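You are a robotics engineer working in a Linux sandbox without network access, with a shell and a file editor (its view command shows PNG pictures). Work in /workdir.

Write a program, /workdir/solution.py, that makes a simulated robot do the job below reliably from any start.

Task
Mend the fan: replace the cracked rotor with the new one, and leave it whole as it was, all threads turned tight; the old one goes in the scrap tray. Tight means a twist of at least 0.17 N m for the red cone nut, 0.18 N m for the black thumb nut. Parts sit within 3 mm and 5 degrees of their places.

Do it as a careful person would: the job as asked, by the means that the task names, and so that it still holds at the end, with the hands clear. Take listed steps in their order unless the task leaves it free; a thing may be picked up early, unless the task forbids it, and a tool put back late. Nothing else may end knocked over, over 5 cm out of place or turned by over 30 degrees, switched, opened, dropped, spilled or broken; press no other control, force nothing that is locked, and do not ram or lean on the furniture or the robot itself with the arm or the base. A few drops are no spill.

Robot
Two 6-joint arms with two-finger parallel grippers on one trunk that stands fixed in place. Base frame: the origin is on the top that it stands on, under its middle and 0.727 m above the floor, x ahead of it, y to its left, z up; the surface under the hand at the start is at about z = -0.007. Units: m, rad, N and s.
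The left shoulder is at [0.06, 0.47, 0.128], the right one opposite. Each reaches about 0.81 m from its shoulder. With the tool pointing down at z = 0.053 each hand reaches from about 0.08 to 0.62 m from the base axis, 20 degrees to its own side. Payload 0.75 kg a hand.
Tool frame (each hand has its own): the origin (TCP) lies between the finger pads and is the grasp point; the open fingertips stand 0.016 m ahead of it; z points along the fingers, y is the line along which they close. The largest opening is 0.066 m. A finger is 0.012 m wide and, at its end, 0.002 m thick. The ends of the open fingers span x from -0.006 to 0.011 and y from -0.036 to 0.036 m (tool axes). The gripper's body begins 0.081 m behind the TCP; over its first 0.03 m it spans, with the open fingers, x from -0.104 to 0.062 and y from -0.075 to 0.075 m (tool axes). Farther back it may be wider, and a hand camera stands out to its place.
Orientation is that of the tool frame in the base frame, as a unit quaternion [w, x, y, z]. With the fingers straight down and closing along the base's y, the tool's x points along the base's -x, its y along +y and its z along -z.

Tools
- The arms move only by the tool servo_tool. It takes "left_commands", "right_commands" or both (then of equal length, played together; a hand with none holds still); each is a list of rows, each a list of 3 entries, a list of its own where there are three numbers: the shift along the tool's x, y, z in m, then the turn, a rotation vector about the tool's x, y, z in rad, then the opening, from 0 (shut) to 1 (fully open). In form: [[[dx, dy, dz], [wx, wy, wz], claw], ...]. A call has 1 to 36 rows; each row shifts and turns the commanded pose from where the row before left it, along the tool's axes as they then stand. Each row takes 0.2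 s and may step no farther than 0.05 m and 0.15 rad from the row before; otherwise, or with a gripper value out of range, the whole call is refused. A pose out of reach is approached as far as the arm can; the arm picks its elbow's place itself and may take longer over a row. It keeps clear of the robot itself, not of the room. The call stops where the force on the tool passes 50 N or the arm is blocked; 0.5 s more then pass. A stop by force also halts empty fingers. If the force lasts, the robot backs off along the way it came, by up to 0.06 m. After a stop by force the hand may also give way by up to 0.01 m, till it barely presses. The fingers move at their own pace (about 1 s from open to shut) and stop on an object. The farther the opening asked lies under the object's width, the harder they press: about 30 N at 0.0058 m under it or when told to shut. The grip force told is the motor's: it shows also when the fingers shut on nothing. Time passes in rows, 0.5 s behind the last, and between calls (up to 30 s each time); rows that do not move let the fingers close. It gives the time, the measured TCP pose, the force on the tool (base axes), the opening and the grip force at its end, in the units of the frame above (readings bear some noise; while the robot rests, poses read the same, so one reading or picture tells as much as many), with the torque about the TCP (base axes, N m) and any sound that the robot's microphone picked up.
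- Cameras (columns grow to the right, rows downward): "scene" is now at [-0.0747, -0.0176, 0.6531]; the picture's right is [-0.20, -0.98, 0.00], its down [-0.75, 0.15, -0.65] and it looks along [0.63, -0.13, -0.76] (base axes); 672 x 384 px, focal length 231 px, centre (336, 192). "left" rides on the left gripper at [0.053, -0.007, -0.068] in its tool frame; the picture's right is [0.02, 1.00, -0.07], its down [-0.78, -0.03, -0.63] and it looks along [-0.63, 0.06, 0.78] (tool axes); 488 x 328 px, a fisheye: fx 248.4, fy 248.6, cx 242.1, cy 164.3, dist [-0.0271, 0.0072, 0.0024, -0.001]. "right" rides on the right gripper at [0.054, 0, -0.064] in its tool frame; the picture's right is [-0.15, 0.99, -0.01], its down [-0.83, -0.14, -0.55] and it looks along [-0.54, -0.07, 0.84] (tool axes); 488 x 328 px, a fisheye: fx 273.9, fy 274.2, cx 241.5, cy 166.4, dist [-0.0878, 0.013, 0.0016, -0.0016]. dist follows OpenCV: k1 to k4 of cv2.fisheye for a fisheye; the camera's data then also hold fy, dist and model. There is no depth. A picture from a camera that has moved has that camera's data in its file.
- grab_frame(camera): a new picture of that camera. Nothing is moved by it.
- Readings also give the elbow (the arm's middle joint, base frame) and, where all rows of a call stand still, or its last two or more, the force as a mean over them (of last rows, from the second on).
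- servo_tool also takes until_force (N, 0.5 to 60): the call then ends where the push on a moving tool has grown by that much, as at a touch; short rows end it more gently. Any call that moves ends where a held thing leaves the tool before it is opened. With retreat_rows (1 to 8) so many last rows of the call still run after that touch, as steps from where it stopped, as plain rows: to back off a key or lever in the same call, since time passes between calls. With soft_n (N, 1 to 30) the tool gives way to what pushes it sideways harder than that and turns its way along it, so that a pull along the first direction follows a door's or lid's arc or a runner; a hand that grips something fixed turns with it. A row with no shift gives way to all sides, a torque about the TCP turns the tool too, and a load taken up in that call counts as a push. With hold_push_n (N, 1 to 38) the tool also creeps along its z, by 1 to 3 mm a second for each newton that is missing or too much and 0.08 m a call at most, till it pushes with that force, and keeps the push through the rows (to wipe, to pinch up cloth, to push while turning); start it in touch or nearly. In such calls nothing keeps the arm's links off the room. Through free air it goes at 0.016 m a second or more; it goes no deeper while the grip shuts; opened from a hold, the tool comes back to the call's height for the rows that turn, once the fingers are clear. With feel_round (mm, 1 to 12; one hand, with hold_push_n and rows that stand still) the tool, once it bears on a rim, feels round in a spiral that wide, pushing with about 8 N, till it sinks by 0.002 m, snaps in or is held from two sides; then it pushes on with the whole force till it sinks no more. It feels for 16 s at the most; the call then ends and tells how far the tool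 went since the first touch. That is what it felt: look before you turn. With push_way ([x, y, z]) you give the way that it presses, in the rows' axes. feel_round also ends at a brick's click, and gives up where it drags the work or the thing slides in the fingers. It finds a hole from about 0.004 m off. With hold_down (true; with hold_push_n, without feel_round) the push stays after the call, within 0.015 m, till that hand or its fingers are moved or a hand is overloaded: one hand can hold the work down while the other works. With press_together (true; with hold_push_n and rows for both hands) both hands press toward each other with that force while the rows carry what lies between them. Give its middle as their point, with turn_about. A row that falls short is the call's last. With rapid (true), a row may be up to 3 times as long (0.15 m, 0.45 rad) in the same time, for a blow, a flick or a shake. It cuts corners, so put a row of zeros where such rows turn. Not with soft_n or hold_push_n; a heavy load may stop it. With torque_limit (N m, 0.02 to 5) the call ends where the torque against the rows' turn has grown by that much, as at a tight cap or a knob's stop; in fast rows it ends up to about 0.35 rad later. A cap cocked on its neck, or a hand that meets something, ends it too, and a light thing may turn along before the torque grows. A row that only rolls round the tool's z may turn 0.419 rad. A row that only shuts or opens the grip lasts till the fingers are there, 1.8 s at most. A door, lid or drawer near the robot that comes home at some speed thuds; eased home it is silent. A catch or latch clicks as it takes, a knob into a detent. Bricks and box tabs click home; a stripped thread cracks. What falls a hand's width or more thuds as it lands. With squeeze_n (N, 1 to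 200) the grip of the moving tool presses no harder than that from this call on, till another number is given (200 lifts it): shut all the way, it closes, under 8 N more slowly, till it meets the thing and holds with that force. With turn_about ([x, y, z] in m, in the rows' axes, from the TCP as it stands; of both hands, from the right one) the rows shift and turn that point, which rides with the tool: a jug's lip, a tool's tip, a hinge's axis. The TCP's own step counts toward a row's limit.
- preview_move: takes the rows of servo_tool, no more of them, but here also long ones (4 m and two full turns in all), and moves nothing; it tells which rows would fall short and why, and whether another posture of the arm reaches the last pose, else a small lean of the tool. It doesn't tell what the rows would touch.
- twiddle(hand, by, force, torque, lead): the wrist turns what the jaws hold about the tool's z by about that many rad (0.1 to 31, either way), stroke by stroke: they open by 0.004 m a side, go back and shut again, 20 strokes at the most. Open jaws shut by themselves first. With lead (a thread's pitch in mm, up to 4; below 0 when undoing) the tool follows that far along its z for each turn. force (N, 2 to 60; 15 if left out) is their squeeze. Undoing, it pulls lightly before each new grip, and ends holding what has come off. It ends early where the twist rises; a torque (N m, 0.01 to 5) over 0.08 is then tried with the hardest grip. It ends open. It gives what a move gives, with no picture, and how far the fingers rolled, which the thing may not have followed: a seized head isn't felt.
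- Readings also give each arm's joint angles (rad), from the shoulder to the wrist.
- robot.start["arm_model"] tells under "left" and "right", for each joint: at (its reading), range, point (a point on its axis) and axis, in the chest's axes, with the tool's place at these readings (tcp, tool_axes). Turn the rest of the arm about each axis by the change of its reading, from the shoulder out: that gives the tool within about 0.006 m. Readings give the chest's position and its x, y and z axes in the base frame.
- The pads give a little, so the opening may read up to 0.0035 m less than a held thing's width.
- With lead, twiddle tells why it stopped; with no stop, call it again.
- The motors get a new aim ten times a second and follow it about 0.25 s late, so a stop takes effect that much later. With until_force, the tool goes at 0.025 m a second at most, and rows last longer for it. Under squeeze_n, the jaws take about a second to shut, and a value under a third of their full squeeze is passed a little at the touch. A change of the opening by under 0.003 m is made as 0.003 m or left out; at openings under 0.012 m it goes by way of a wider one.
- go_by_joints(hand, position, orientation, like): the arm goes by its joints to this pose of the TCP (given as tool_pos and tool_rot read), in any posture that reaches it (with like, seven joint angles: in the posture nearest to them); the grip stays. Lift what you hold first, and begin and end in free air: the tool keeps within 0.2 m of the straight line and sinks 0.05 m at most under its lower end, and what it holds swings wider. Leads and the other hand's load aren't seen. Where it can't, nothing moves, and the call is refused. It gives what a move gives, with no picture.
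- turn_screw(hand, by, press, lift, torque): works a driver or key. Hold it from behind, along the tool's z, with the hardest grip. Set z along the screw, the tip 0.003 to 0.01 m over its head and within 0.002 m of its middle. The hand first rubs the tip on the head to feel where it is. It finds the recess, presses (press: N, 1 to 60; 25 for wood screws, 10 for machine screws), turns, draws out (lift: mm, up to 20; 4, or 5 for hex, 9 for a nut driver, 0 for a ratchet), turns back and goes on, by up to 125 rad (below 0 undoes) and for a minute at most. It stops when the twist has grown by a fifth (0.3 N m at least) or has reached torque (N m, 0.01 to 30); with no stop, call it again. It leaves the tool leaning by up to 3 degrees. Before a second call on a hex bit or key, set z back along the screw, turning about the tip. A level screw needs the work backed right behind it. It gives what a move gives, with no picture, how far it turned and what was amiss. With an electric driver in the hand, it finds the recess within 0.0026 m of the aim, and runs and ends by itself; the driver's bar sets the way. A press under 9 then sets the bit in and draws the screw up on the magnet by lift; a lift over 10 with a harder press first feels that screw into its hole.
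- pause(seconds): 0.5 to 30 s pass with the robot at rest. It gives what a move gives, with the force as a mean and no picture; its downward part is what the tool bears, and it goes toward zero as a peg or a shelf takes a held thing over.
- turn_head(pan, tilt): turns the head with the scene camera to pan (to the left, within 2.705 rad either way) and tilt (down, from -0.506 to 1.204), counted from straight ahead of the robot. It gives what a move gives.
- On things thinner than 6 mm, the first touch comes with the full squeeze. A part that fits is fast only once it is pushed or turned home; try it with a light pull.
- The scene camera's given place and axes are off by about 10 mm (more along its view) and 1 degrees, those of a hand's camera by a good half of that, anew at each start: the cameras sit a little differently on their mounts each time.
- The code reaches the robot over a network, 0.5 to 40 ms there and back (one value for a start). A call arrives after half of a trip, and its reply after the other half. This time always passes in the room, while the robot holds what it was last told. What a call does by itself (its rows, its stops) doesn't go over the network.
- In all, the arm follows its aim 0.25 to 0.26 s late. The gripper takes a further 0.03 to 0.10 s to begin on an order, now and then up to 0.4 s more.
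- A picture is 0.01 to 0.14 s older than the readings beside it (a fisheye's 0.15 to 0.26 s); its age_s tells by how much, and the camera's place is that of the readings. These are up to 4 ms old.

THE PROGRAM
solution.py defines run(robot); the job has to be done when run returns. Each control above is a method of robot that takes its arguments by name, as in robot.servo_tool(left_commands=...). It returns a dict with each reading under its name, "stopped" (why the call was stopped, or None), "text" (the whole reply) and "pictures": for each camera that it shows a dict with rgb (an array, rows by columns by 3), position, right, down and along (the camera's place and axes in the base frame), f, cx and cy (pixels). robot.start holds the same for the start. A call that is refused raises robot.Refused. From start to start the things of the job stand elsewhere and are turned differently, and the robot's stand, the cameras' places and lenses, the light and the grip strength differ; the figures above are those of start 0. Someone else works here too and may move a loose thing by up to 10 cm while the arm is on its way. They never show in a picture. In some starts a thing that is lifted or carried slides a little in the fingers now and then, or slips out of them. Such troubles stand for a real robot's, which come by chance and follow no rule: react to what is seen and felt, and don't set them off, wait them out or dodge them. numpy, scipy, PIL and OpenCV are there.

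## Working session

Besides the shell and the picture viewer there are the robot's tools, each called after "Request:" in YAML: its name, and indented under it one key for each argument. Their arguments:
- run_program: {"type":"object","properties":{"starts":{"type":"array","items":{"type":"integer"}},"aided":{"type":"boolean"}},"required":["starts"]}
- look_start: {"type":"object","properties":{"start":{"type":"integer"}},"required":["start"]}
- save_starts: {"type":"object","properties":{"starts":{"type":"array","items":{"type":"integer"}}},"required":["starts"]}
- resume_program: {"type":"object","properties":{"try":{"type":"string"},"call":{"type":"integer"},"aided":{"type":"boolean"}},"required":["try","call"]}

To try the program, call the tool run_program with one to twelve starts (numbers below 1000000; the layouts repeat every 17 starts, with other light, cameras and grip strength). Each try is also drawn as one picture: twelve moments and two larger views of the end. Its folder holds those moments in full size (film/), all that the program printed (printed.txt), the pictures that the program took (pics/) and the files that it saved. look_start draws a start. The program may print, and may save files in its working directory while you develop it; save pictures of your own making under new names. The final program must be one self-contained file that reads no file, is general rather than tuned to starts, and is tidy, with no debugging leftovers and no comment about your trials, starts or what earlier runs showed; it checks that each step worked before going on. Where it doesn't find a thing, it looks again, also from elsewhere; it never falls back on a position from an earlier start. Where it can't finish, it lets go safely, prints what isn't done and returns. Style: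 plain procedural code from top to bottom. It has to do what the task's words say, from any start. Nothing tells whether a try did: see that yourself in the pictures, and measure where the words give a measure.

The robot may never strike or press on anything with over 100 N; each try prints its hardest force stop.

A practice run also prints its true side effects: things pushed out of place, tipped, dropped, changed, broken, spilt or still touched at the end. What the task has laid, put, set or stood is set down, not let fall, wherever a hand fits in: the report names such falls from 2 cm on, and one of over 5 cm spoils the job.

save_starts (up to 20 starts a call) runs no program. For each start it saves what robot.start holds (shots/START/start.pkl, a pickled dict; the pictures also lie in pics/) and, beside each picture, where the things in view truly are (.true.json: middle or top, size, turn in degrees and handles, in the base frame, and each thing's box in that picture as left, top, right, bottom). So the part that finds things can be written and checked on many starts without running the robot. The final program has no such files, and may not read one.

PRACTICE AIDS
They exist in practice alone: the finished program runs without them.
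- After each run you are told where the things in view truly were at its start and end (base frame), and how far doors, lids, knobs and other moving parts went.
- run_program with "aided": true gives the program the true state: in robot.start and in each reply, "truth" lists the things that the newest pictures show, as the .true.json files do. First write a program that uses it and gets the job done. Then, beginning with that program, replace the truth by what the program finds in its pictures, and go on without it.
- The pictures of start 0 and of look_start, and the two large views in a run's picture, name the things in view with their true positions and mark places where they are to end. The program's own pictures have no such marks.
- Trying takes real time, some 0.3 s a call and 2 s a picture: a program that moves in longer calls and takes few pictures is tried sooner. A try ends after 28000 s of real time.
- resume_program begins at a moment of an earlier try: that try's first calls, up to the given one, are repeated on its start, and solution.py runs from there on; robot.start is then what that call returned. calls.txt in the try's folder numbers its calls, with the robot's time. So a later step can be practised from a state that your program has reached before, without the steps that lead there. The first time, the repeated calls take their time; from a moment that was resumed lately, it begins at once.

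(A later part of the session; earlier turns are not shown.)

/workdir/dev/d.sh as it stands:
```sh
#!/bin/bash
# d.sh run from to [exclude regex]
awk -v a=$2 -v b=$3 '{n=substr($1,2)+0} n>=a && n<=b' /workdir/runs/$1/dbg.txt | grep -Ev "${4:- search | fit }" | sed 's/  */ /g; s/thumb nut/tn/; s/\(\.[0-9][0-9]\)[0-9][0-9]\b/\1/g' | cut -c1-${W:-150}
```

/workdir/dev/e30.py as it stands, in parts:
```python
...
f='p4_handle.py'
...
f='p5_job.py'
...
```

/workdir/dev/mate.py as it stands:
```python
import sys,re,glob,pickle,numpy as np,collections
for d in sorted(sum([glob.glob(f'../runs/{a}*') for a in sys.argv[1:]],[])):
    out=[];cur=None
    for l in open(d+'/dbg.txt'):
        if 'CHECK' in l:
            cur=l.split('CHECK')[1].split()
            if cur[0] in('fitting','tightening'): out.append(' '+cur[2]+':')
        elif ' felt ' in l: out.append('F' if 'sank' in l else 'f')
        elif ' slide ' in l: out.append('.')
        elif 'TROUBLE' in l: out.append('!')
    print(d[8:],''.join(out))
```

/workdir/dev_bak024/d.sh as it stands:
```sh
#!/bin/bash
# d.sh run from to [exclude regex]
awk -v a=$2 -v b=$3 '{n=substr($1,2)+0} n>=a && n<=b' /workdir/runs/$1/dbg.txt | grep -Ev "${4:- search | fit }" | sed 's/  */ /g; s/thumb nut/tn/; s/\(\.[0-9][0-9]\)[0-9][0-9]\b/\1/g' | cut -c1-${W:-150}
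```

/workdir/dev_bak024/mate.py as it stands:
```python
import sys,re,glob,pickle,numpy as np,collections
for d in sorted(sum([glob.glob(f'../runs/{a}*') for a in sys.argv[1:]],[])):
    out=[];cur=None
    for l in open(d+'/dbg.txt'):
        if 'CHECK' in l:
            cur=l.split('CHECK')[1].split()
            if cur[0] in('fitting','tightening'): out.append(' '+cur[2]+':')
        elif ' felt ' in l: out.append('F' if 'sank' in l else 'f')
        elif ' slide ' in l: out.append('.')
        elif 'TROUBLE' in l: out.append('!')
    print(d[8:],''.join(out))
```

Request:
run_program:
  starts: [39,41,42,43,44,45,46,47,48,49,50,51]
  aided: true

```text
start 39: the program ran to its end; ended at 1106 s after 667 calls; force stops 0; side effects: none; picture: runs/032_start39/film.png
truly, at the start (base frame, m): exhaust fan frame middle [0.359, 0.03, 0.047], turned -71.0 degrees; new rotor middle [0.235, -0.236, 0.016], turned -9.0 degrees; wire guard middle [0.359, 0.03, 0.093], turned -71.0 degrees; red cone nut middle [0.359, 0.03, 0.071], turned -71.0 degrees; black thumb nut middle [0.266, 0.077, 0.085], turned -71.0 degrees; black thumb nut middle [0.453, -0.017, 0.085], turned -71.0 degrees; cracked rotor middle [0.361, 0.028, 0.048], turned -71.0 degrees; scrap tray top [0.406, -0.339, 0.009], turned 91.0 degrees; fan repair board middle [0.327, -0.045, 0.0], turned -87.0 degrees; scrap tray middle [0.406, -0.339, 0.016], turned -89.0 degrees; exhaust fan leaflet middle [0.607, 0.002, 0.125], turned -85.0 degrees
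truly, at the end (base frame, m): exhaust fan frame middle [0.358, 0.026, 0.047], turned -73.0 degrees; new rotor middle [0.361, 0.026, 0.048], turned -16.0 degrees; wire guard middle [0.358, 0.027, 0.093], turned -73.0 degrees; red cone nut middle [0.358, 0.026, 0.071], turned -58.0 degrees; black thumb nut middle [0.265, 0.075, 0.085], turned -77.0 degrees; black thumb nut middle [0.45, -0.023, 0.085], turned -68.0 degrees; cracked rotor middle [0.408, -0.341, 0.02], turned -70.0 degrees; scrap tray top [0.407, -0.339, 0.009], turned 91.0 degrees; scrap tray middle [0.407, -0.339, 0.015], turned -89.0 degrees; fan repair board middle [0.329, -0.046, 0.0], turned -87.0 degrees
The fan has its new rotor, its nuts are tight, and the old rotor is in the scrap tray.

start 41: the program ran to its end; ended at 1098 s after 659 calls; force stops 0; side effects: none; picture: runs/032_start41/film.png
truly, at the start (base frame, m): exhaust fan frame middle [0.318, 0.085, 0.05], turned -93.0 degrees; new rotor middle [0.174, -0.156, 0.018], turned 12.0 degrees; wire guard middle [0.318, 0.085, 0.098], turned -93.0 degrees; red cone nut middle [0.318, 0.085, 0.076], turned -93.0 degrees; black thumb nut middle [0.246, 0.165, 0.089], turned -93.0 degrees; black thumb nut middle [0.39, 0.005, 0.089], turned -93.0 degrees; cracked rotor middle [0.318, 0.083, 0.052], turned -93.0 degrees; scrap tray top [0.369, -0.26, 0.011], turned 10.0 degrees; fan repair board middle [0.33, 0.05, 0.003], turned -91.0 degrees; scrap tray middle [0.369, -0.26, 0.018], turned -170.0 degrees; exhaust fan leaflet middle [0.6, 0.06, 0.131], turned -91.0 degrees
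truly, at the end (base frame, m): exhaust fan frame middle [0.323, 0.085, 0.05], turned -94.0 degrees; new rotor middle [0.324, 0.083, 0.052], turned -49.0 degrees; wire guard middle [0.322, 0.084, 0.098], turned -94.0 degrees; red cone nut middle [0.323, 0.085, 0.076], turned 96.0 degrees; black thumb nut middle [0.252, 0.166, 0.089], turned 87.0 degrees; black thumb nut middle [0.393, 0.004, 0.089], turned -85.0 degrees; cracked rotor middle [0.373, -0.262, 0.023], turned -62.0 degrees; scrap tray top [0.371, -0.26, 0.011], turned 10.0 degrees; scrap tray middle [0.371, -0.26, 0.018], turned -170.0 degrees; fan repair board middle [0.331, 0.05, 0.003], turned -91.0 degrees; small teal t-shirt middle [0.139, -0.709, 0.034], its own corners (two of the hem, then the upper outer ends) [[0.064, -0.704, 0.0], [0.13, -0.701, 0.0], [0.191, -0.798, 0.0], [0.082, -0.623, 0.0]], the middle of its top edge [0.229, -0.73, 0.0], 21% lying open
The fan has its new rotor, its nuts are tight, and the old rotor is in the scrap tray.

start 42: the program ran to its end; ended at 1180 s after 690 calls; force stops 0; side effects: none; picture: runs/032_start42/film.png
truly, at the start (base frame, m): exhaust fan frame middle [0.336, 0.172, 0.051], turned -52.0 degrees; new rotor middle [0.197, -0.069, 0.017], turned 179.0 degrees; wire guard middle [0.336, 0.172, 0.101], turned -52.0 degrees; red cone nut middle [0.336, 0.172, 0.078], turned -52.0 degrees; black thumb nut middle [0.222, 0.186, 0.092], turned -52.0 degrees; black thumb nut middle [0.449, 0.158, 0.092], turned -52.0 degrees; cracked rotor middle [0.338, 0.17, 0.052], turned -52.0 degrees; scrap tray top [0.404, -0.219, 0.009], turned 88.0 degrees; fan repair board middle [0.351, 0.073, 0.0], turned -91.0 degrees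; small teal t-shirt middle [0.138, -0.689, 0.031], its own corners (two of the hem, then the upper outer ends) [[0.064, -0.682, -0.002], [0.13, -0.68, -0.003], [0.189, -0.779, -0.003], [0.084, -0.602, -0.003]], the middle of its top edge [0.228, -0.711, -0.002], 21% lying open; scrap tray middle [0.404, -0.219, 0.017], turned -92.0 degrees; exhaust fan leaflet middle [0.609, -0.066, 0.121], turned -92.0 degrees
truly, at the end (base frame, m): exhaust fan frame middle [0.335, 0.173, 0.051], turned -54.0 degrees; new rotor middle [0.333, 0.173, 0.052], turned -168.0 degrees; wire guard middle [0.335, 0.172, 0.101], turned -54.0 degrees; red cone nut middle [0.335, 0.173, 0.078], turned 102.0 degrees; black thumb nut middle [0.222, 0.191, 0.092], turned 10.0 degrees; black thumb nut middle [0.448, 0.156, 0.092], turned 82.0 degrees; cracked rotor middle [0.405, -0.221, 0.022], turned -74.0 degrees; scrap tray top [0.404, -0.218, 0.009], turned 88.0 degrees; scrap tray middle [0.404, -0.218, 0.017], turned -92.0 degrees; fan repair board middle [0.351, 0.074, 0.0], turned -91.0 degrees; small teal t-shirt middle [0.138, -0.689, 0.031], its own corners (two of the hem, then the upper outer ends) [[0.064, -0.682, -0.002], [0.13, -0.68, -0.003], [0.189, -0.779, -0.003], [0.084, -0.602, -0.003]], the middle of its top edge [0.228, -0.711, -0.002], 21% lying open
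The fan has its new rotor, its nuts are tight, and the old rotor is in the scrap tray.

start 43: the program ran to its end; ended at 1155 s after 690 calls; force stops 0; side effects: none; picture: runs/032_start43/film.png
truly, at the start (base frame, m): exhaust fan frame middle [0.352, 0.068, 0.043], turned -34.0 degrees; new rotor middle [0.172, -0.177, 0.014], turned -88.0 degrees; wire guard middle [0.352, 0.068, 0.087], turned -34.0 degrees; red cone nut middle [0.352, 0.068, 0.067], turned -34.0 degrees; black thumb nut middle [0.253, 0.048, 0.08], turned -34.0 degrees; black thumb nut middle [0.451, 0.088, 0.08], turned -34.0 degrees; cracked rotor middle [0.354, 0.067, 0.044], turned -34.0 degrees; scrap tray top [0.359, -0.265, 0.006], turned 80.0 degrees; scrap tray middle [0.359, -0.265, 0.013], turned -100.0 degrees; fan repair board middle [0.313, 0.024, -0.002], turned -88.0 degrees; exhaust fan leaflet middle [0.594, 0.144, 0.12], turned -85.0 degrees
truly, at the end (base frame, m): exhaust fan frame middle [0.351, 0.069, 0.043], turned -33.0 degrees; new rotor middle [0.35, 0.067, 0.044], turned -131.0 degrees; wire guard middle [0.352, 0.068, 0.087], turned -33.0 degrees; red cone nut middle [0.351, 0.069, 0.067], turned -6.0 degrees; black thumb nut middle [0.252, 0.048, 0.08], turned -7.0 degrees; black thumb nut middle [0.45, 0.09, 0.08], turned 0.0 degrees; cracked rotor middle [0.363, -0.265, 0.018], turned -10.0 degrees; scrap tray top [0.36, -0.264, 0.006], turned 80.0 degrees; scrap tray middle [0.36, -0.264, 0.013], turned -100.0 degrees; fan repair board middle [0.313, 0.025, -0.002], turned -88.0 degrees; exhaust fan leaflet middle [0.594, 0.144, 0.12], turned -85.0 degrees; small teal t-shirt middle [0.179, -0.725, 0.029], its own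 corners (two of the hem, then the upper outer ends) [[0.105, -0.725, -0.005], [0.17, -0.718, -0.005], [0.238, -0.811, -0.005], [0.117, -0.644, -0.005]], the middle of its top edge [0.27, -0.74, -0.005], 21% lying open
The fan has its new rotor, its nuts are tight, and the old rotor is in the scrap tray.

start 44: the program ran to its end; ended at 1167 s after 693 calls; force stops 0; side effects: none; picture: runs/032_start44/film.png
truly, at the start (base frame, m): exhaust fan frame middle [0.401, 0.068, 0.041], turned -114.0 degrees; new rotor middle [0.256, -0.116, 0.012], turned 30.0 degrees; wire guard middle [0.401, 0.068, 0.085], turned -114.0 degrees; red cone nut middle [0.401, 0.068, 0.064], turned -114.0 degrees; black thumb nut middle [0.365, 0.162, 0.077], turned -114.0 degrees; black thumb nut middle [0.437, -0.025, 0.077], turned -114.0 degrees; cracked rotor middle [0.4, 0.066, 0.042], turned -114.0 degrees; scrap tray top [0.413, -0.272, 0.005], turned -89.0 degrees; fan repair board middle [0.36, 0.04, -0.004], turned -88.0 degrees; scrap tray middle [0.413, -0.272, 0.011], turned 91.0 degrees; exhaust fan leaflet middle [0.621, 0.024, 0.122], turned -88.0 degrees
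truly, at the end (base frame, m): exhaust fan frame middle [0.399, 0.062, 0.041], turned -114.0 degrees; new rotor middle [0.401, 0.059, 0.042], turned -70.0 degrees; wire guard middle [0.399, 0.061, 0.085], turned -114.0 degrees; red cone nut middle [0.399, 0.062, 0.064], turned -60.0 degrees; black thumb nut middle [0.363, 0.156, 0.077], turned -55.0 degrees; black thumb nut middle [0.435, -0.032, 0.077], turned -75.0 degrees; cracked rotor middle [0.414, -0.274, 0.016], turned -70.0 degrees; scrap tray top [0.413, -0.271, 0.005], turned -89.0 degrees; scrap tray middle [0.413, -0.271, 0.011], turned 91.0 degrees; fan repair board middle [0.36, 0.04, -0.004], turned -88.0 degrees
467 tightening the cone nut : the cone nut is not on its seat
The fan has its new rotor, its nuts are tight, and the old rotor is in the scrap tray.

start 45: the program ran to its end; ended at 1176 s after 688 calls; force stops 0; side effects: none; picture: runs/032_start45/film.png
truly, at the start (base frame, m): exhaust fan frame middle [0.25, 0.176, 0.044], turned -85.0 degrees; new rotor middle [0.214, -0.164, 0.015], turned -161.0 degrees; wire guard middle [0.25, 0.176, 0.087], turned -85.0 degrees; red cone nut middle [0.25, 0.176, 0.067], turned -85.0 degrees; black thumb nut middle [0.174, 0.24, 0.08], turned -85.0 degrees; black thumb nut middle [0.326, 0.113, 0.08], turned -85.0 degrees; cracked rotor middle [0.25, 0.174, 0.045], turned -85.0 degrees; scrap tray top [0.391, -0.278, 0.008], turned 92.0 degrees; scrap tray middle [0.391, -0.278, 0.014], turned -88.0 degrees; small teal t-shirt middle [0.159, -0.755, 0.03], its own corners (two of the hem, then the upper outer ends) [[0.084, -0.752, -0.003], [0.15, -0.747, -0.004], [0.214, -0.843, -0.004], [0.1, -0.671, -0.004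]], the middle of its top edge [0.249, -0.773, -0.003], 21% lying open
truly, at the end (base frame, m): exhaust fan frame middle [0.249, 0.178, 0.044], turned -85.0 degrees; new rotor middle [0.247, 0.18, 0.045], turned 106.0 degrees; wire guard middle [0.249, 0.178, 0.087], turned -85.0 degrees; red cone nut middle [0.249, 0.178, 0.067], turned -17.0 degrees; black thumb nut middle [0.173, 0.242, 0.08], turned -32.0 degrees; black thumb nut middle [0.325, 0.114, 0.08], turned -34.0 degrees; cracked rotor middle [0.394, -0.279, 0.019], turned -70.0 degrees; scrap tray top [0.392, -0.278, 0.008], turned 92.0 degrees; scrap tray middle [0.392, -0.278, 0.014], turned -88.0 degrees; fan repair board middle [0.313, 0.024, -0.001], turned -88.0 degrees
The fan has its new rotor, its nuts are tight, and the old rotor is in the scrap tray.

start 46: the program ran to its end; ended at 1131 s after 676 calls; force stops 0; side effects: none; picture: runs/032_start46/film.png
truly, at the start (base frame, m): exhaust fan frame middle [0.297, 0.098, 0.046], turned -72.0 degrees; new rotor middle [0.243, -0.144, 0.014], turned 166.0 degrees; wire guard middle [0.297, 0.098, 0.094], turned -72.0 degrees; red cone nut middle [0.297, 0.098, 0.072], turned -72.0 degrees; black thumb nut middle [0.197, 0.149, 0.086], turned -72.0 degrees; black thumb nut middle [0.396, 0.048, 0.086], turned -72.0 degrees; cracked rotor middle [0.298, 0.096, 0.047], turned -72.0 degrees; scrap tray top [0.429, -0.327, 0.005], turned -84.0 degrees; fan repair board middle [0.338, -0.015, -0.003], turned -84.0 degrees; scrap tray middle [0.429, -0.327, 0.013], turned 96.0 degrees; exhaust fan leaflet middle [0.628, -0.045, 0.124], turned -87.0 degrees
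truly, at the end (base frame, m): exhaust fan frame middle [0.295, 0.096, 0.046], turned -70.0 degrees; new rotor middle [0.296, 0.098, 0.047], turned 89.0 degrees; wire guard middle [0.296, 0.096, 0.094], turned -70.0 degrees; red cone nut middle [0.295, 0.096, 0.072], turned -165.0 degrees; black thumb nut middle [0.195, 0.143, 0.086], turned -177.0 degrees; black thumb nut middle [0.396, 0.048, 0.086], turned -167.0 degrees; cracked rotor middle [0.433, -0.329, 0.018], turned -66.0 degrees; scrap tray top [0.43, -0.327, 0.005], turned -84.0 degrees; scrap tray middle [0.43, -0.327, 0.013], turned 96.0 degrees; fan repair board middle [0.339, -0.015, -0.003], turned -84.0 degrees
The fan has its new rotor, its nuts are tight, and the old rotor is in the scrap tray.

start 47: the program ran to its end; ended at 1148 s after 664 calls; force stops 0; side effects: none; picture: runs/032_start47/film.png
truly, at the start (base frame, m): exhaust fan frame middle [0.341, 0.023, 0.044], turned -102.0 degrees; new rotor middle [0.256, -0.15, 0.011], turned -105.0 degrees; wire guard middle [0.341, 0.023, 0.093], turned -102.0 degrees; red cone nut middle [0.341, 0.023, 0.07], turned -102.0 degrees; black thumb nut middle [0.281, 0.118, 0.085], turned -102.0 degrees; black thumb nut middle [0.402, -0.072, 0.085], turned -102.0 degrees; cracked rotor middle [0.341, 0.02, 0.045], turned -102.0 degrees; scrap tray top [0.365, -0.302, 0.003], turned -49.0 degrees; scrap tray middle [0.365, -0.302, 0.01], turned 131.0 degrees; fan repair board middle [0.298, 0.012, -0.006], turned -93.0 degrees; exhaust fan leaflet middle [0.579, 0.053, 0.115], turned -93.0 degrees
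truly, at the end (base frame, m): exhaust fan frame middle [0.338, 0.024, 0.044], turned -103.0 degrees; new rotor middle [0.336, 0.025, 0.045], turned 156.0 degrees; wire guard middle [0.339, 0.024, 0.093], turned -103.0 degrees; red cone nut middle [0.338, 0.024, 0.07], turned -21.0 degrees; black thumb nut middle [0.278, 0.119, 0.085], turned 28.0 degrees; black thumb nut middle [0.399, -0.071, 0.085], turned 34.0 degrees; cracked rotor middle [0.367, -0.303, 0.016], turned -31.0 degrees; scrap tray top [0.366, -0.301, 0.003], turned -49.0 degrees; scrap tray middle [0.366, -0.301, 0.01], turned 131.0 degrees; fan repair board middle [0.298, 0.013, -0.006], turned -93.0 degrees
The fan has its new rotor, its nuts are tight, and the old rotor is in the scrap tray.

start 48: the program ran to its end; ended at 1155 s after 673 calls; force stops 0; side effects: none; picture: runs/032_start48/film.png
truly, at the start (base frame, m): exhaust fan frame middle [0.354, 0.147, 0.052], turned -33.0 degrees; new rotor middle [0.176, -0.105, 0.019], turned -169.0 degrees; wire guard middle [0.354, 0.147, 0.101], turned -33.0 degrees; red cone nut middle [0.354, 0.147, 0.078], turned -33.0 degrees; black thumb nut middle [0.244, 0.125, 0.092], turned -33.0 degrees; black thumb nut middle [0.464, 0.17, 0.092], turned -33.0 degrees; cracked rotor middle [0.356, 0.146, 0.053], turned -33.0 degrees; scrap tray top [0.357, -0.267, 0.011], turned -22.0 degrees; fan repair board middle [0.318, 0.051, 0.002], turned -94.0 degrees; scrap tray middle [0.357, -0.267, 0.018], turned 158.0 degrees; exhaust fan leaflet middle [0.599, 0.051, 0.129], turned -92.0 degrees
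truly, at the end (base frame, m): exhaust fan frame middle [0.353, 0.155, 0.052], turned -33.0 degrees; new rotor middle [0.351, 0.156, 0.053], turned 161.0 degrees; wire guard middle [0.354, 0.154, 0.101], turned -33.0 degrees; red cone nut middle [0.353, 0.155, 0.078], turned -147.0 degrees; black thumb nut middle [0.244, 0.131, 0.092], turned -91.0 degrees; black thumb nut middle [0.463, 0.178, 0.092], turned 148.0 degrees; cracked rotor middle [0.363, -0.267, 0.024], turned -22.0 degrees; scrap tray top [0.358, -0.266, 0.011], turned -22.0 degrees; scrap tray middle [0.358, -0.266, 0.018], turned 158.0 degrees; fan repair board middle [0.319, 0.052, 0.002], turned -94.0 degrees; small teal t-shirt middle [0.111, -0.69, 0.033], its own corners (two of the hem, then the upper outer ends) [[0.037, -0.683, 0.0], [0.103, -0.682, 0.0], [0.161, -0.781, -0.001], [0.058, -0.603, -0.001]], the middle of its top edge [0.201, -0.714, 0.0], 21% lying open
The fan has its new rotor, its nuts are tight, and the old rotor is in the scrap tray.

start 49: the program ran to its end; ended at 1166 s after 694 calls; force stops 0; side effects: none; picture: runs/032_start49/film.png
truly, at the start (base frame, m): exhaust fan frame middle [0.301, 0.127, 0.051], turned -143.0 degrees; new rotor middle [0.235, -0.123, 0.018], turned -22.0 degrees; wire guard middle [0.301, 0.127, 0.101], turned -143.0 degrees; red cone nut middle [0.301, 0.127, 0.078], turned -143.0 degrees; black thumb nut middle [0.317, 0.24, 0.092], turned -143.0 degrees; black thumb nut middle [0.285, 0.014, 0.092], turned -143.0 degrees; cracked rotor middle [0.299, 0.125, 0.052], turned -143.0 degrees; scrap tray top [0.384, -0.258, 0.009], turned 90.0 degrees; fan repair board middle [0.328, 0.014, 0.001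], turned -90.0 degrees; scrap tray middle [0.384, -0.258, 0.017], turned -90.0 degrees; exhaust fan leaflet middle [0.599, 0.038, 0.128], turned -89.0 degrees
truly, at the end (base frame, m): exhaust fan frame middle [0.298, 0.125, 0.051], turned -145.0 degrees; new rotor middle [0.298, 0.128, 0.052], turned 80.0 degrees; wire guard middle [0.299, 0.125, 0.101], turned -145.0 degrees; red cone nut middle [0.298, 0.125, 0.078], turned -67.0 degrees; black thumb nut middle [0.317, 0.237, 0.092], turned -49.0 degrees; black thumb nut middle [0.279, 0.013, 0.092], turned -60.0 degrees; cracked rotor middle [0.378, -0.266, 0.022], turned 142.0 degrees; scrap tray top [0.385, -0.258, 0.009], turned 90.0 degrees; scrap tray middle [0.385, -0.258, 0.017], turned -90.0 degrees; fan repair board middle [0.33, 0.015, 0.001], turned -90.0 degrees; small teal t-shirt middle [0.169, -0.748, 0.031], its own corners (two of the hem, then the upper outer ends) [[0.095, -0.747, -0.002], [0.16, -0.741, -0.002], [0.226, -0.835, -0.003], [0.109, -0.665, -0.003]], the middle of its top edge [0.26, -0.765, -0.002], 21% lying open
The fan has its new rotor, its nuts are tight, and the old rotor is in the scrap tray.

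start 50: the program ran to its end; ended at 1141 s after 690 calls; force stops 0; side effects: none; picture: runs/032_start50/film.png
truly, at the start (base frame, m): exhaust fan frame middle [0.283, 0.143, 0.044], turned -73.0 degrees; new rotor middle [0.257, -0.086, 0.015], turned 96.0 degrees; wire guard middle [0.283, 0.143, 0.089], turned -73.0 degrees; red cone nut middle [0.283, 0.143, 0.068], turned -73.0 degrees; black thumb nut middle [0.193, 0.191, 0.081], turned -73.0 degrees; black thumb nut middle [0.373, 0.094, 0.081], turned -73.0 degrees; cracked rotor middle [0.284, 0.14, 0.046], turned -73.0 degrees; scrap tray top [0.358, -0.318, 0.007], turned -94.0 degrees; fan repair board middle [0.304, -0.002, -0.001], turned -90.0 degrees; exhaust fan leaflet middle [0.581, 0.152, 0.12], turned -91.0 degrees; scrap tray middle [0.358, -0.318, 0.014], turned 86.0 degrees
truly, at the end (base frame, m): exhaust fan frame middle [0.285, 0.14, 0.044], turned -73.0 degrees; new rotor middle [0.286, 0.142, 0.046], turned 43.0 degrees; wire guard middle [0.284, 0.14, 0.089], turned -73.0 degrees; red cone nut middle [0.285, 0.14, 0.068], turned -178.0 degrees; black thumb nut middle [0.194, 0.187, 0.081], turned -163.0 degrees; black thumb nut middle [0.375, 0.093, 0.081], turned -155.0 degrees; cracked rotor middle [0.359, -0.319, 0.019], turned -75.0 degrees; scrap tray top [0.359, -0.317, 0.007], turned -94.0 degrees; scrap tray middle [0.359, -0.317, 0.014], turned 86.0 degrees; exhaust fan leaflet middle [0.581, 0.152, 0.12], turned -91.0 degrees; fan repair board middle [0.305, -0.002, -0.001], turned -90.0 degrees; small teal t-shirt middle [0.122, -0.704, 0.029], its own corners (two of the hem, then the upper outer ends) [[0.048, -0.698, -0.004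], [0.113, -0.696, -0.004], [0.173, -0.794, -0.004], [0.067, -0.617, -0.004]], the middle of its top edge [0.212, -0.727, -0.004], 21% lying open
62 making room for the fan : the right arm was stopped: stopped in row 10 (right hand): the held thing left the tool; the commanded pose is
The fan has its new rotor, its nuts are tight, and the old rotor is in the scrap tray.

start 51: the program ran to its end; ended at 1163 s after 692 calls; force stops 0; side effects: none; picture: runs/032_start51/film.png
truly, at the start (base frame, m): exhaust fan frame middle [0.306, 0.158, 0.043], turned -99.0 degrees; new rotor middle [0.219, -0.091, 0.013], turned -8.0 degrees; wire guard middle [0.306, 0.158, 0.087], turned -99.0 degrees; red cone nut middle [0.306, 0.158, 0.066], turned -99.0 degrees; black thumb nut middle [0.246, 0.24, 0.079], turned -99.0 degrees; black thumb nut middle [0.366, 0.076, 0.079], turned -99.0 degrees; cracked rotor middle [0.306, 0.155, 0.044], turned -99.0 degrees; scrap tray top [0.377, -0.228, 0.006], turned 101.0 degrees; scrap tray middle [0.377, -0.228, 0.012], turned -79.0 degrees; small teal t-shirt middle [0.169, -0.692, 0.028], its own corners (two of the hem, then the upper outer ends) [[0.095, -0.688, -0.005], [0.16, -0.684, -0.005], [0.223, -0.78, -0.006], [0.112, -0.607, -0.006]], the middle of its top edge [0.259, -0.711, -0.005], 21% lying open; fan repair board middle [0.325, 0.07, -0.002], turned -89.0 degrees; exhaust fan leaflet middle [0.596, 0.085, 0.119], turned -88.0 degrees
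truly, at the end (base frame, m): exhaust fan frame middle [0.308, 0.161, 0.043], turned -99.0 degrees; new rotor middle [0.309, 0.158, 0.044], turned -66.0 degrees; wire guard middle [0.308, 0.161, 0.087], turned -99.0 degrees; red cone nut middle [0.308, 0.161, 0.066], turned -127.0 degrees; black thumb nut middle [0.248, 0.242, 0.079], turned -124.0 degrees; black thumb nut middle [0.369, 0.079, 0.079], turned -119.0 degrees; cracked rotor middle [0.38, -0.23, 0.017], turned -61.0 degrees; scrap tray top [0.377, -0.227, 0.006], turned 101.0 degrees; scrap tray middle [0.377, -0.227, 0.012], turned -79.0 degrees; fan repair board middle [0.325, 0.071, -0.002], turned -89.0 degrees; small teal t-shirt middle [0.169, -0.692, 0.028], its own corners (two of the hem, then the upper outer ends) [[0.095, -0.688, -0.005], [0.16, -0.684, -0.005], [0.223, -0.78, -0.006], [0.112, -0.607, -0.006]], the middle of its top edge [0.259, -0.711, -0.005], 21% lying open; exhaust fan leaflet middle [0.596, 0.085, 0.119], turned -88.0 degrees
The fan has its new rotor, its nuts are tight, and the old rotor is in the scrap tray.
```

```bash
cd /workdir/dev; for d in ../runs/032_*; do echo $(basename $d) $(grep " nip " $d/dbg.txt | awk '{printf "%.2f ", $4}'); done; python3 mate.py 032 025; python3 - <<'EOF'
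import pickle,glob
for d in sorted(glob.glob('../runs/032_*')):
    L=pickle.load(open(d+'/log.pkl','rb'))
    import numpy as np
    F=max(np.linalg.norm(r[h+'_wrist_force']) for n,k,r in L for h in('left','right') if h+'_wrist_force' in r)
    print(d[8:],[(i+1,l) for i,(n,k,r) in enumerate(L) for l in r.get('text','').split('\n') if l.startswith('heard')],round(F,1))
EOF
W=190 ./d.sh 032_start44 452 500 " search "; python3 t_c.py 032
```

```text
032_start39 0.32 0.31 0.31
032_start41 0.39 0.31 0.31
032_start42 0.30 0.29 0.26
032_start43 0.33 0.29 0.31
032_start44 0.42 0.33 0.30 0.31
032_start45 0.35 0.32 0.31
032_start46 0.30 0.30 0.29
032_start47 0.49 0.32 0.32
032_start48 0.63 0.32 0.34
032_start49 0.40 0.31 0.30
032_start50 0.35 0.31 0.30
032_start51 0.54 0.31 0.33
025_start26  new:..... cone:. guard:.. far:. near:.f
025_start29 ! new:...F. cone:. guard:... far:. near:.
025_start32  new:..... cone:.F guard:... far:. near:.
025_start33  new:..... cone:.F guard:.. far:. near:.
025_start34  new:..... cone:. guard:.. far:. near:.
025_start35  new:...F. cone:. guard:.. far:. near:.
025_start36  new:..... cone:. guard:... far:. near:.F
025_start37  new:..... cone:. guard:... far:. near:.F
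025_start38  new:..... cone:.F guard:... far:.F near:.
025_start39 !!!!!
025_start40  new:...F. cone:. guard:.. far:.F near:.
025_start41 !!!!!!
032_start39  new:..... cone:. guard:.. far:. near:.
032_start41  new:.F. cone:. guard:... far:. near:.f
032_start42  new:...F. cone:. guard:... far:. near:.
032_start43  new:..... cone:. guard:.. far:. near:.F
032_start44  new:..... cone:.! cone: guard:.. far:. near:.F
032_start45  new:...F. cone:. guard:.. far:. near:.f
032_start46  new:...F. cone:. guard:... far:.F near:.F
032_start47  new:..... cone:. guard:... far:. near:.f
032_start48  new:.F..F. cone:.F guard:... far:. near:.F
032_start49  new:..... cone:. guard:... far:. near:.
032_start50 ! new:..... cone:.F guard:.. far:. near:.
032_start51  new:..... cone:. guard:.. far:. near:.F
032_start39 [] 13.9
032_start41 [] 14.9
032_start42 [] 11.3
032_start43 [] 12.0
032_start44 [] 12.1
032_start45 [] 10.2
032_start46 [] 17.6
032_start47 [] 10.5
032_start48 [] 13.2
032_start49 [] 15.9
032_start50 [] 12.4
032_start51 [] 12.0
[453 750s] grip cone nut -0.1 F[-0.2, 0.5, 0.4] T0.00
[454 761s] stroke -0.18 -2.039 F[1.6, -0.4, 0.6] T0.18 stopped in row 34 (left hand): the torque grew by the amount asked; the commanded pose is now the measured one
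[459 765s] nip 0.42 [0.11 0.23 0.3 0.36 0.52] -2.168
[463 769s] track 463 False [0.4 0.24 0.29 0.16] 0.25 20.0 0.95 [ 1.3 2.6 -0. -32.5 -0.1] [-0.1 -0.2 0. ] ([0.312, 0.036, 0.041], -32.0, 0)
[463 769s] seated cone nut None None None ([0.312, 0.036, 0.064], 22.0, 0)
[465 773s] track 465 False [0.22 0.23 0.23 0.19] 0.21 19.0 0.67 [ 1. 3.7 -0.1 -27.9 -0. ] [0.3 0.1 0. ] ([0.312, 0.036, 0.041], -32.0, 0)
[465 773s] fit cone nut 465 [0.2 1.6 0.8 0. 0. 0. ] 0.27
[465 773s] seated cone nut None None None ([0.312, 0.036, 0.064], 22.0, 0)
[467 775s] track 467 False [0.16 0.12 0. 0.13] 0.13 10.0 0.96 [ 4.5 4.6 -0.1 -13.8 -0.1] [ 0.3 -0.3 0.1] ([0.312, 0.036, 0.041], -32.0, 0)
[467 775s] fit cone nut 467 [ 3.6 0.9 0.3 0.1 -0.2 -0. ] 0.7
[467 775s] seated cone nut [8.6 5.9 0.3] [-0.00 -0.00] -0.0 ([0.312, 0.036, 0.064], 22.0, 0)
[467 775s] TROUBLE tightening the cone nut the cone nut is not on its seat
[473 783s] CHECK tightening the cone nut
[475 785s] track 475 False [0.46 0.22 0.27 0.19] 0.28 25.0 0.72 [ 2. 5.6 -0. -67.6 0.3] [ 0. 2.1 -0.4] ([0.312, 0.036, 0.041], -33.0, 0)
[475 785s] track 475 True [0.91 1. 1. 1. ] 0.97 83.0 0.55 [ 9.7 6.8 0. -158.1 0. ] [-0. 1.5 -0. ] ([0.312, 0.036, 0.041], -33.0, 0)
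[480 797s] hold fan [ 0.3 -0.3 2.4] F[-0.8, 1.3, -0.8] T-0.03 [ 0.787 0.218 2.248 2.271 0.531 -0.885]
[481 799s] held fan [3.8 2.3 0.8] F[-0.8, -3.5, 8.0] T0.06 
[485 804s] track 485 False [1. 0.92 1. 0.83] 0.92 75.0 0.67 [-0.4 0.1 -0. 27. 0. ] [ 0.3 -0. 0.1] ([0.312, 0.036, 0.041], -31.0, 0)
[487 807s] settle 0 [-0.7 -0.4 0. ] [ 1.3 -1.9 -2.8]
[489 809s] fit cone nut 489 [-0.2 0.2 -0.3 -0.5 -0.1 -0. ] 0.85
[489 809s] nut cone nut 0.004 0.68 [-0.2 0.2 -0. ] [ 1. -2.9 2.3] ([0.312, 0.036, 0.064], 22.0, 0)
[490 811s] settle 1 [ 0.9 -0.3 0.8] [-13.1 -2.2 1.1]
[492 812s] grip cone nut -0.1 F[-2.8, 4.7, -0.7] T0.05
[496 815s] nip 0.33 [0.19 0.34 0.29 0.37] 2.686
[500 819s] track 500 False [0.89 0.96 1. 1. ] 0.96 84.0 1.0 [ 5. 1.8 0.1 -88.4 0.4] [ 0. -1.1 0.3] ([0.317, 0.039, 0.041], -37.0, 0)
[500 819s] fit cone nut 500 [ 0.1 0.6 -1. 0.1 0.2 -0. ] 0.89
[500 819s] seated cone nut [ 0.1 0.6 -1. ] [ 0.00 -0.00] 0.0 ([0.317, 0.039, 0.064], 17.0, 0)
[500 819s] CHECK fitting the guard
032_start42 302 red cone  9 nut [-1.  0. -2.] 18.0 tilt 1 0 hand [ 0. -1.  1.] w 0.0313 0.0312 G 32.2 F [-0.  2. -1.] dz 6
032_start43 235 red cone  16 nut [-3. -1.  0.] -1.0 tilt 0 0 hand [1. 2. 0.] w 0.0272 0.0272 G 31.2 F [ 1. -1. -4.] dz 8
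032_start44 420 red cone  9 nut [-1.  1. -5.] 1.0 tilt 1 0 hand [ 1. -1.  0.] w 0.027 0.027 G 31.5 F [-2.  3.  1.] dz 8
032_start47 286 red cone  16 nut [-5.  0. -1.] -5.0 tilt 1 0 hand [ 1.  1. -0.] w 0.0308 0.0304 G 30.4 F [-1.  2. -1.] dz 5
032_start49 637 black thu 15 nut [-1. -4.  0.] 2.0 tilt 0 0 hand [-1.  1.  1.] w 0.0258 0.0256 G 29.7 F [ 1. -4. -1.] dz 15
032_start51 146 black thu 9 nut [ 0.  1. -3.] 8.0 tilt 0 0 hand [ 0. -1.  0.] w 0.0224 0.0228 G 31.5 F [ 1.  2. -0.] dz 12
Counter({'black thumb nut': 417, 'red cone nut': 209})
```

```bash
cd /workdir/dev; grep -h " real " ../runs/032_*/dbg.txt ../runs/025_start3[2-5]/dbg.txt; ls -l --time-style=full-iso ../runs/032_*/dbg.txt | awk '{print $6,$7,$9}'; for s in 47 48 51 41 49 42; do grep -B1 -m1 " nip " ../runs/032_start$s/dbg.txt | cut -c1-150; done; grep " nip " ../runs/032_start42/dbg.txt
```

```text
[667 1106s] real 2852 cpu 30
[659 1098s] real 2714 cpu 30
[690 1180s] real 2925 cpu 36
[690 1155s] real 2836 cpu 30
[693 1167s] real 2820 cpu 38
[688 1176s] real 3099 cpu 31
[676 1131s] real 2833 cpu 31
[664 1148s] real 2710 cpu 31
[673 1155s] real 2650 cpu 33
[694 1166s] real 2692 cpu 32
[690 1141s] real 2846 cpu 37
[692 1163s] real 2856 cpu 32
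[632 1134s] real 2496 cpu 35
[613 1073s] real 2317 cpu 34
[639 1111s] real 2546 cpu 35
[634 1126s] real 2788 cpu 38
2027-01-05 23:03:40.890904943 ../runs/032_start39/dbg.txt
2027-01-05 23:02:36.781122826 ../runs/032_start41/dbg.txt
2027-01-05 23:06:07.266911117 ../runs/032_start42/dbg.txt
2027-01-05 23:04:01.598905816 ../runs/032_start43/dbg.txt
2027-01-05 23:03:19.526904042 ../runs/032_start44/dbg.txt
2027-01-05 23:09:04.646987419 ../runs/032_start45/dbg.txt
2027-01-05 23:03:32.980161242 ../runs/032_start46/dbg.txt
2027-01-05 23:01:35.878899670 ../runs/032_start47/dbg.txt
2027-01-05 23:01:36.936642582 ../runs/032_start48/dbg.txt
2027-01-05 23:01:45.847649305 ../runs/032_start49/dbg.txt
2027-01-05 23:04:19.299665223 ../runs/032_start50/dbg.txt
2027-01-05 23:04:27.961242118 ../runs/032_start51/dbg.txt
[452 764s] stroke -0.1984 -2.328 F[2.0, -2.6, 4.1] T0.20 stopped in row 36 (left hand): the torque grew by the amount asked; the commanded pose is now
[453 765s] nip 0.487 [0.59] -2.347
[461 792s] stroke -0.2882 0.581 F[0.7, -1.8, 1.2] T0.30 stopped in row 16 (left hand): the torque grew by the amount asked; the commanded pose is now 
[469 798s] nip 0.6294 [0.19 0.23 0.23 0.26 0.24 0.24 0.27 0.73] 0.379
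[473 794s] stroke -0.249 2.026 F[0.4, 0.0, 0.0] T0.25 stopped in row 6 (left hand): the torque grew by the amount asked; the commanded pose is now the
[476 796s] nip 0.5381 [0.19 0.14 0.64] 1.929
[430 727s] stroke -0.2857 -0.407 F[-1.7, 1.7, 0.0] T0.28 stopped in row 23 (left hand): the torque grew by the amount asked; the commanded pose is now
[436 732s] nip 0.3889 [0.19 0.2  0.2  0.2  0.15 0.49] -0.593
[479 781s] stroke -0.2931 -2.391 F[2.1, -1.1, 1.8] T0.29 stopped in row 36 (left hand): the torque grew by the amount asked; the commanded pose is now
[486 786s] nip 0.3995 [0.19 0.2  0.25 0.24 0.23 0.24 0.5 ] -2.585
[464 802s] stroke -0.278 -1.504 F[0.1, 0.2, 0.1] T0.28 stopped in row 30 (left hand): the torque grew by the amount asked; the commanded pose is now t
[469 806s] nip 0.3033 [0.16 0.18 0.2  0.34 0.37] -1.644
[469 806s] nip 0.3033 [0.16 0.18 0.2  0.34 0.37] -1.644
[580 978s] nip 0.2881 [0.21 0.26 0.25 0.28 0.3  0.27 0.29 0.28 0.27 0.3  0.12 0.13 0.11 0.13] -1.944
[660 1116s] nip 0.26 [0.17 0.18 0.2  0.25 0.3  0.24 0.24 0.19 0.15 0.1  0.09 0.21 0.13 0.24] -2.964
```

```bash
cd /workdir/dev; cat > t_n.py <<'EOF'
import pickle,glob,re,sys,numpy as np
for d in sorted(sum([glob.glob(f'../runs/{a}*') for a in sys.argv[2:]],[])):
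    L=pickle.load(open(d+'/log.pkl','rb'))
    for j,m in enumerate(re.finditer(r'\[(\d+) \d+s\] nip \S+ \[([^\]]*)\]',open(d+'/dbg.txt').read())):
        if (j==0)!=(sys.argv[1]=='cone'): continue
        e=int(m.group(1));n=len(m.group(2).split());out=[];y0=None
        for i in range(e-n,e+2):
            r=L[i-1][2];p=np.array(r['left_tool_pos']);T=sorted([t for t in r['truth'] if 'nut' in t['name']],key=lambda t:np.linalg.norm(t['centre']-p))[0]
            F=[t for t in r['truth'] if 'frame' in t['name']][0]
            if y0 is None: y0=T['yaw']-F['yaw'];f0=F['yaw'];q0=r['left_joint angles'][-1]
            out.append('%.2f(%d,%d,%d)'%(r['left_ft_torque'][2],round(np.degrees(q0-r['left_joint angles'][-1])),-((T['yaw']-F['yaw']-y0+180)%360-180),f0-F['yaw']))
        print(d[-2:],' '.join(out))
EOF
echo "torque(hand,nut-fan,fan)"; python3 t_n.py cone 032 025_start3; python3 t_n.py thumb 032_start4[2-5]
```

```text
torque(hand,nut-fan,fan)
32 -0.25(0,0,0) 0.24(2,2,0) 0.29(4,4,0) 0.29(6,5,0) 0.29(8,7,0) 0.25(10,9,0) 0.48(11,10,0) 0.05(12,10,0)
33 -0.25(0,0,0) 0.30(2,2,0) 0.32(3,3,0) 0.32(5,5,0) 0.37(7,7,0) 0.33(8,8,0) 0.34(10,9,1) 0.58(11,9,2) 0.12(12,9,2)
34 -0.26(0,0,0) 0.34(1,1,0) 0.27(3,2,0) 0.33(5,5,0) 0.33(6,6,0) 0.31(8,8,0) 0.34(10,9,0) 0.38(11,9,1) 0.65(12,9,2) 0.05(13,8,2)
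35 -0.21(0,0,0) 0.25(2,2,0) 0.51(3,2,0) 0.10(4,2,0)
36 -0.28(0,0,0) 0.31(2,2,0) 0.35(4,4,0) 0.35(5,4,0) 0.40(6,6,0) 0.34(7,6,0) 0.40(9,7,0) 0.34(10,8,0) 0.40(11,9,0) 0.32(13,10,0) 0.39(14,12,0) 0.42(15,12,0) 0.44(16,12,0) 0.07(17,12,0)
37 -0.25(0,0,0) 0.31(2,2,0) 0.32(4,4,0) 0.29(5,5,0) 0.31(7,7,0) 0.36(8,9,0) 0.32(10,10,0) 0.73(10,9,1) 0.09(11,9,1)
38 -0.20(0,0,0) 0.45(2,1,0) 0.45(2,1,1) 0.58(3,1,2) -0.01(3,1,2)
39 -0.27(0,0,0) 0.27(2,2,0) 0.27(4,4,0) 0.31(5,5,0) 0.27(7,7,0) 0.30(9,9,0) 0.29(10,10,0) 0.48(12,11,0) 0.44(13,11,0) 0.05(14,11,0)
41 -0.28(0,0,0) 0.29(2,2,0) 0.30(4,4,0) 0.30(6,5,0) 0.31(8,7,0) 0.26(9,9,0) 0.59(11,10,0) 0.04(12,10,0)
42 -0.28(0,0,0) 0.25(2,2,0) 0.27(4,4,0) 0.29(6,6,0) 0.42(7,6,0) 0.45(8,6,0) 0.06(9,6,0)
43 -0.24(0,0,0) 0.38(1,2,0) 0.45(2,2,0) 0.44(3,2,0) 0.03(4,2,0)
44 -0.18(0,0,0) 0.21(2,2,0) 0.33(5,1,3) 0.40(6,1,4) 0.46(7,1,5) 0.62(7,1,5) -0.02(9,1,5)
45 -0.20(0,0,0) 0.27(2,2,0) 0.25(4,4,0) 0.27(7,7,0) 0.44(9,8,0) 0.48(9,8,0) 0.45(10,8,0) 0.07(11,8,0)
46 -0.21(0,0,0) 0.50(2,1,0) 0.10(3,1,0)
47 -0.20(0,0,0) 0.69(1,1,0) 0.05(2,1,0)
48 -0.30(0,0,0) 0.27(2,1,0) 0.32(3,3,0) 0.32(5,5,0) 0.35(7,6,0) 0.33(8,8,0) 0.33(10,9,0) 0.37(11,10,0) 0.82(12,10,1) 0.07(13,10,1)
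49 -0.29(0,0,0) 0.33(2,2,0) 0.32(4,4,0) 0.38(5,5,0) 0.36(7,7,0) 0.35(9,8,0) 0.36(10,10,0) 0.62(11,11,0) 0.09(12,11,0)
50 -0.28(0,0,0) 0.45(2,1,1) 0.47(3,1,1) 0.44(3,1,1) 0.07(4,1,1)
51 -0.25(0,0,0) 0.29(2,2,0) 0.24(4,4,0) 0.74(6,4,1) 0.05(7,4,1)
42 -0.27(0,0,0) 0.30(2,1,0) 0.36(3,3,0) 0.35(5,3,0) 0.39(6,4,0) 0.40(8,4,0) 0.37(8,4,0) 0.40(10,5,0) 0.38(11,5,0) 0.35(12,5,0) 0.40(14,5,0) 0.22(15,5,0) 0.23(17,5,0) 0.21(20,5,0) 0.23(22,5,0) 0.04(22,5,0)
42 0.27(0,0,0) 0.28(2,2,0) 0.28(4,3,0) 0.30(6,5,0) 0.35(8,7,0) 0.40(9,8,0) 0.34(10,8,0) 0.34(12,9,0) 0.29(14,9,0) 0.24(15,9,0) 0.20(18,9,0) 0.20(20,9,0) 0.32(23,9,0) 0.22(24,9,0) 0.35(26,9,0) 0.06(27,9,0)
43 -0.25(0,0,0) 0.29(2,1,0) 0.34(4,2,0) 0.37(5,2,0) 0.31(7,2,0) 0.37(8,3,0) 0.24(9,3,0) 0.36(12,4,0) 0.41(13,4,0) 0.40(14,5,0) 0.35(15,5,0) 0.34(17,5,0) 0.29(18,5,0) 0.26(20,5,0) 0.30(22,5,0) 0.07(23,5,0)
43 -0.28(0,0,0) 0.35(2,2,0) 0.32(3,3,0) 0.35(5,4,0) 0.38(6,4,0) 0.39(8,5,0) 0.36(9,6,0) 0.35(10,6,0) 0.38(12,6,0) 0.36(13,7,0) 0.40(14,7,0) 0.39(15,7,0) 0.43(16,8,0) 0.06(17,8,0)
44 -0.05(0,0,0) 0.29(2,-1,3) 0.44(4,-1,4) 0.38(5,-1,5) 0.47(6,-1,6) 0.04(7,-1,6)
44 -0.17(0,0,0) 0.19(2,1,1) 0.28(5,4,0) 0.24(7,6,0) 0.28(9,8,0) 0.32(10,10,0) 0.38(12,12,0) 0.42(13,12,1) 0.40(14,13,1) 0.08(15,13,1)
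44 -0.24(0,0,0) 0.31(2,2,0) 0.34(3,3,0) 0.38(5,5,0) 0.37(6,5,0) 0.39(7,7,0) 0.44(8,8,0) 0.03(9,8,0)
45 -0.26(0,0,0) 0.24(2,2,0) 0.37(4,4,0) 0.38(5,5,0) 0.36(6,5,0) 0.38(8,6,0) 0.38(9,6,0) 0.36(10,6,0) 0.40(11,6,0) 0.40(12,7,0) 0.45(13,7,0) 0.04(14,7,0)
45 -0.22(0,0,0) 0.31(2,2,0) 0.34(4,4,0) 0.36(5,5,0) 0.36(7,6,0) 0.38(8,7,0) 0.39(9,8,0) 0.44(10,9,0) 0.06(11,9,0)
```

```bash
cd /workdir/dev; cat > t_m.py <<'EOF'
import pickle,glob,numpy as np,sys
for d in sorted(sum([glob.glob(f'../runs/{a}_*') for a in sys.argv[1:]],[])):
    L=pickle.load(open(d+'/log.pkl','rb'));last={}
    for i,(n,k,r) in enumerate(L):
        if n=='grab_frame': continue
        H=[np.array(r[h+'_tool_pos']) for h in('left','right')]
        for t in r.get('truth') or []:
            if 'centre' not in t or t['name'] not in ('new rotor','scrap tray','red cone nut','wire guard','cracked rotor','exhaust fan frame'): continue
            c=np.array(t['centre']);near=min(np.linalg.norm(c-h) for h in H)
            if t['name'] in last:
                c0,n0=last[t['name']]
                if np.linalg.norm(c-c0)>0.015 and min(near,n0)>0.075: print(d[8:],i+1,t['name'],c0,c)
            last[t['name']]=c,near
EOF
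python3 t_m.py 020 024 025 032; W=170 ./d.sh 032_start50 45 90; python3 slides.py 025 032 | tail -30
```

```text
024_start19 406 wire guard [0.352 0.306 0.027] [0.344 0.229 0.027]
024_start26 399 wire guard [0.358 0.28  0.021] [0.313 0.255 0.021]
[45 63s] arm right [(0.9, 1.0), (0.72, 1.0), (0.72, 0.96), (0.91, 1.0), (0.82, 0.97)] [ 1.03 0.14 -0.00 -5.77 0.51 2.579 ] [0.28 0.13 0.07 0.28 0.95] [0.00 0.00 0.00 0.00
[45 63s] diagonal [(4.868282178408801, -1.2903866885392143), (0.7210256344543089, 0.28040963825568216)]
[45 63s] loose new rotor 23 [ 258.9 -102.6 7.2] 0.7 [-0.19 0.05] ([0.257, -0.086, 0.015], 96.0, 0)
[45 63s] loose tray 23 None None None ([0.358, -0.318, 0.014], 86.0, 0)
[45 63s] CHECK making room for the fan
[47 69s] loose new rotor 47 [260.9 -94. 4.8] -1.6 [-0.08 -0.05] ([0.257, -0.086, 0.015], 96.0, 0)
[50 72s] loose new rotor 50 [261. -93.8 4.7] -1.7 [-0.14 -0.10] ([0.257, -0.086, 0.015], 96.0, 0)
[53 76s] loose new rotor 53 [261.1 -93.7 4.5] -2.0 [-0.105 -0.14] ([0.257, -0.086, 0.015], 96.0, 0)
[56 80s] settle 1 [-0.4 0.6 -0.2] [2.2 5.1 0.9]
[58 82s] grip new rotor 0.1 F[1.1, 0.9, -0.9] T-0.05
[59 84s] pull [ 1. 1.5 22.1] F[2.1, 2.7, -0.7] T-0.04
[62 90s] TROUBLE making room for the fan the right arm was stopped: stopped in row 10 (right hand): the held thing left the tool; the commanded pose is now the measured o
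[66 93s] CHECK making room for the fan
[68 95s] loose new rotor 68 None None None ([0.077, -0.063, 0.029], 80.0, 30)
[68 95s] hub new rotor 0.706 [ 9. 3. -10.]
[68 95s] askew new rotor 0.81 [ 9.2 -6.8 10.6 348.5 372.6 182.6]
[68 95s] loose new rotor 68 [ 76.7 -64.3 19.4] 12.9 [ 22.006 -17.45] ([0.077, -0.063, 0.029], 80.0, 30)
[70 104s] CHECK bringing the fan within reach of both hands
[73 108s] track 73 False [0.9 0.96 0.62 0.96] 0.94 79.0 0.90 [ 0.1 -0.3 -0.1 0. 0.4] [0.1 0. 0.3] ([0.283, 0.143, 0.044], -73.0, 0)
[73 108s] fan off [ 10.7 -118.1 0. ] 854.0
[75 110s] track 75 False [1. 0.85 0.89 0.83] 0.89 81.0 0.89 [-0.3 -0.2 -0. 1.4 -0.2] [-0.1 -0. -0.2] ([0.283, 0.143, 0.044], -73.0, 0)
[77 113s] settle 0 [0.2 0.8 1.2] [-5.3 -0.4 1.5]
[78 115s] settle 0 [ 0.2 0.1 -0.5] [-0.7 -1.7 -3. ]
[80 117s] grip hub 0.5 F[1.8, -0.3, 0.7] T0.07
[86 141s] track 86 False [0.81 0.91 0.88 0.83] 0.85 81.0 0.69 [-2.6 0.1 -0. -1.7 0.4] [-0.4 0.3 -0.3] ([0.291, 0.024, 0.044], -25.0, 0)
[86 141s] fan off [3.4 0.1 0. ] 8.0
[86 141s] CHECK taking off the near tn
[88 143s] track 88 False [0.81 0.91 0.94 0.86] 0.87 82.0 0.61 [ 0.3 1. -0.1 1. 0.1] [ 1.2 -0.1 0.2] ([0.291, 0.024, 0.044], -25.0, 0)
032_start49 158 left black thumb nut [ 1. -4.  0.] 1 0 move [   2.    1. -104.]
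032_start49 230 left black thumb nut [-0. 10. -3.] 0 0 move [-188.  224.    5.]
032_start49 231 left black thumb nut [ 1. -4. -0.] 0 0 move [   3.    3. -108.]
032_start49 324 left red cone nut [-0. 10. -3.] 1 0 move [-152.  226.   -7.]
032_start49 325 left red cone nut [ 2. -5. -0.] 0 0 move [   5.   -2. -117.]
032_start49 428 left red cone nut [-1.  5.  0.] 0 1 move [ -7.  -1. 124.]
032_start49 431 left red cone nut [ 0. -9.  2.] 0 0 move [ 156. -222.    1.]
032_start49 472 left SLIP None
032_start49 541 left black thumb nut [-2.  5. -0.] 0 0 move [ -5.  -2. 116.]
032_start49 544 left black thumb nut [  1. -11.   3.] 0 1 move [ 186. -222.   -2.]
032_start49 610 left black thumb nut [-1.  4. -1.] 0 1 move [ -5.  -0. 116.]
032_start49 613 left black thumb nut [-1. -4.  2.] 1 1 move [ -32. -228.   -2.]
032_start49 62 right new rotor [-6. -5.  1.] 1 0 move [-133.   -3.    3.]
032_start49 351 right cracked rotor [ 2. -4.  0.] 0 1 move [  80. -288.   -3.]
032_start50 190 left SLIP None
032_start50 237 left wire guard [ 4.  0. -2.] 1 0 move [ 57. 252.   2.]
032_start50 485 left wire guard [-5. -0.  2.] 0 0 move [ -51. -254.    9.]
032_start50 62 right SLIP new rotor
032_start50 334 right cracked rotor [ 1. -4. -2.] 0 1 move [  63. -343.    1.]
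032_start50 362 right new rotor [-2. -4. -0.] 27 27 move [-4. -1. 82.]
032_start50 363 right new rotor [-9. -3. -5.] 27 1 move [-9. -5. -7.]
032_start50 366 right new rotor [3. 5. 1.] 1 1 move [212. 101.  -4.]
032_start51 113 left SLIP None
032_start51 244 left wire guard [-4. -2.  2.] 0 1 move [ 77. 266.  -1.]
032_start51 282 left SLIP None
032_start51 313 left red cone nut [-3. -3.  2.] 0 0 move [-64. 356.   5.]
032_start51 422 left red cone nut [ 3.  4. -2.] 1 0 move [  60. -350.   -4.]
032_start51 471 left SLIP None
032_start51 499 left wire guard [ 4.  2. -2.] 1 0 move [ -89. -259.    4.]
032_start51 623 left SLIP None
```

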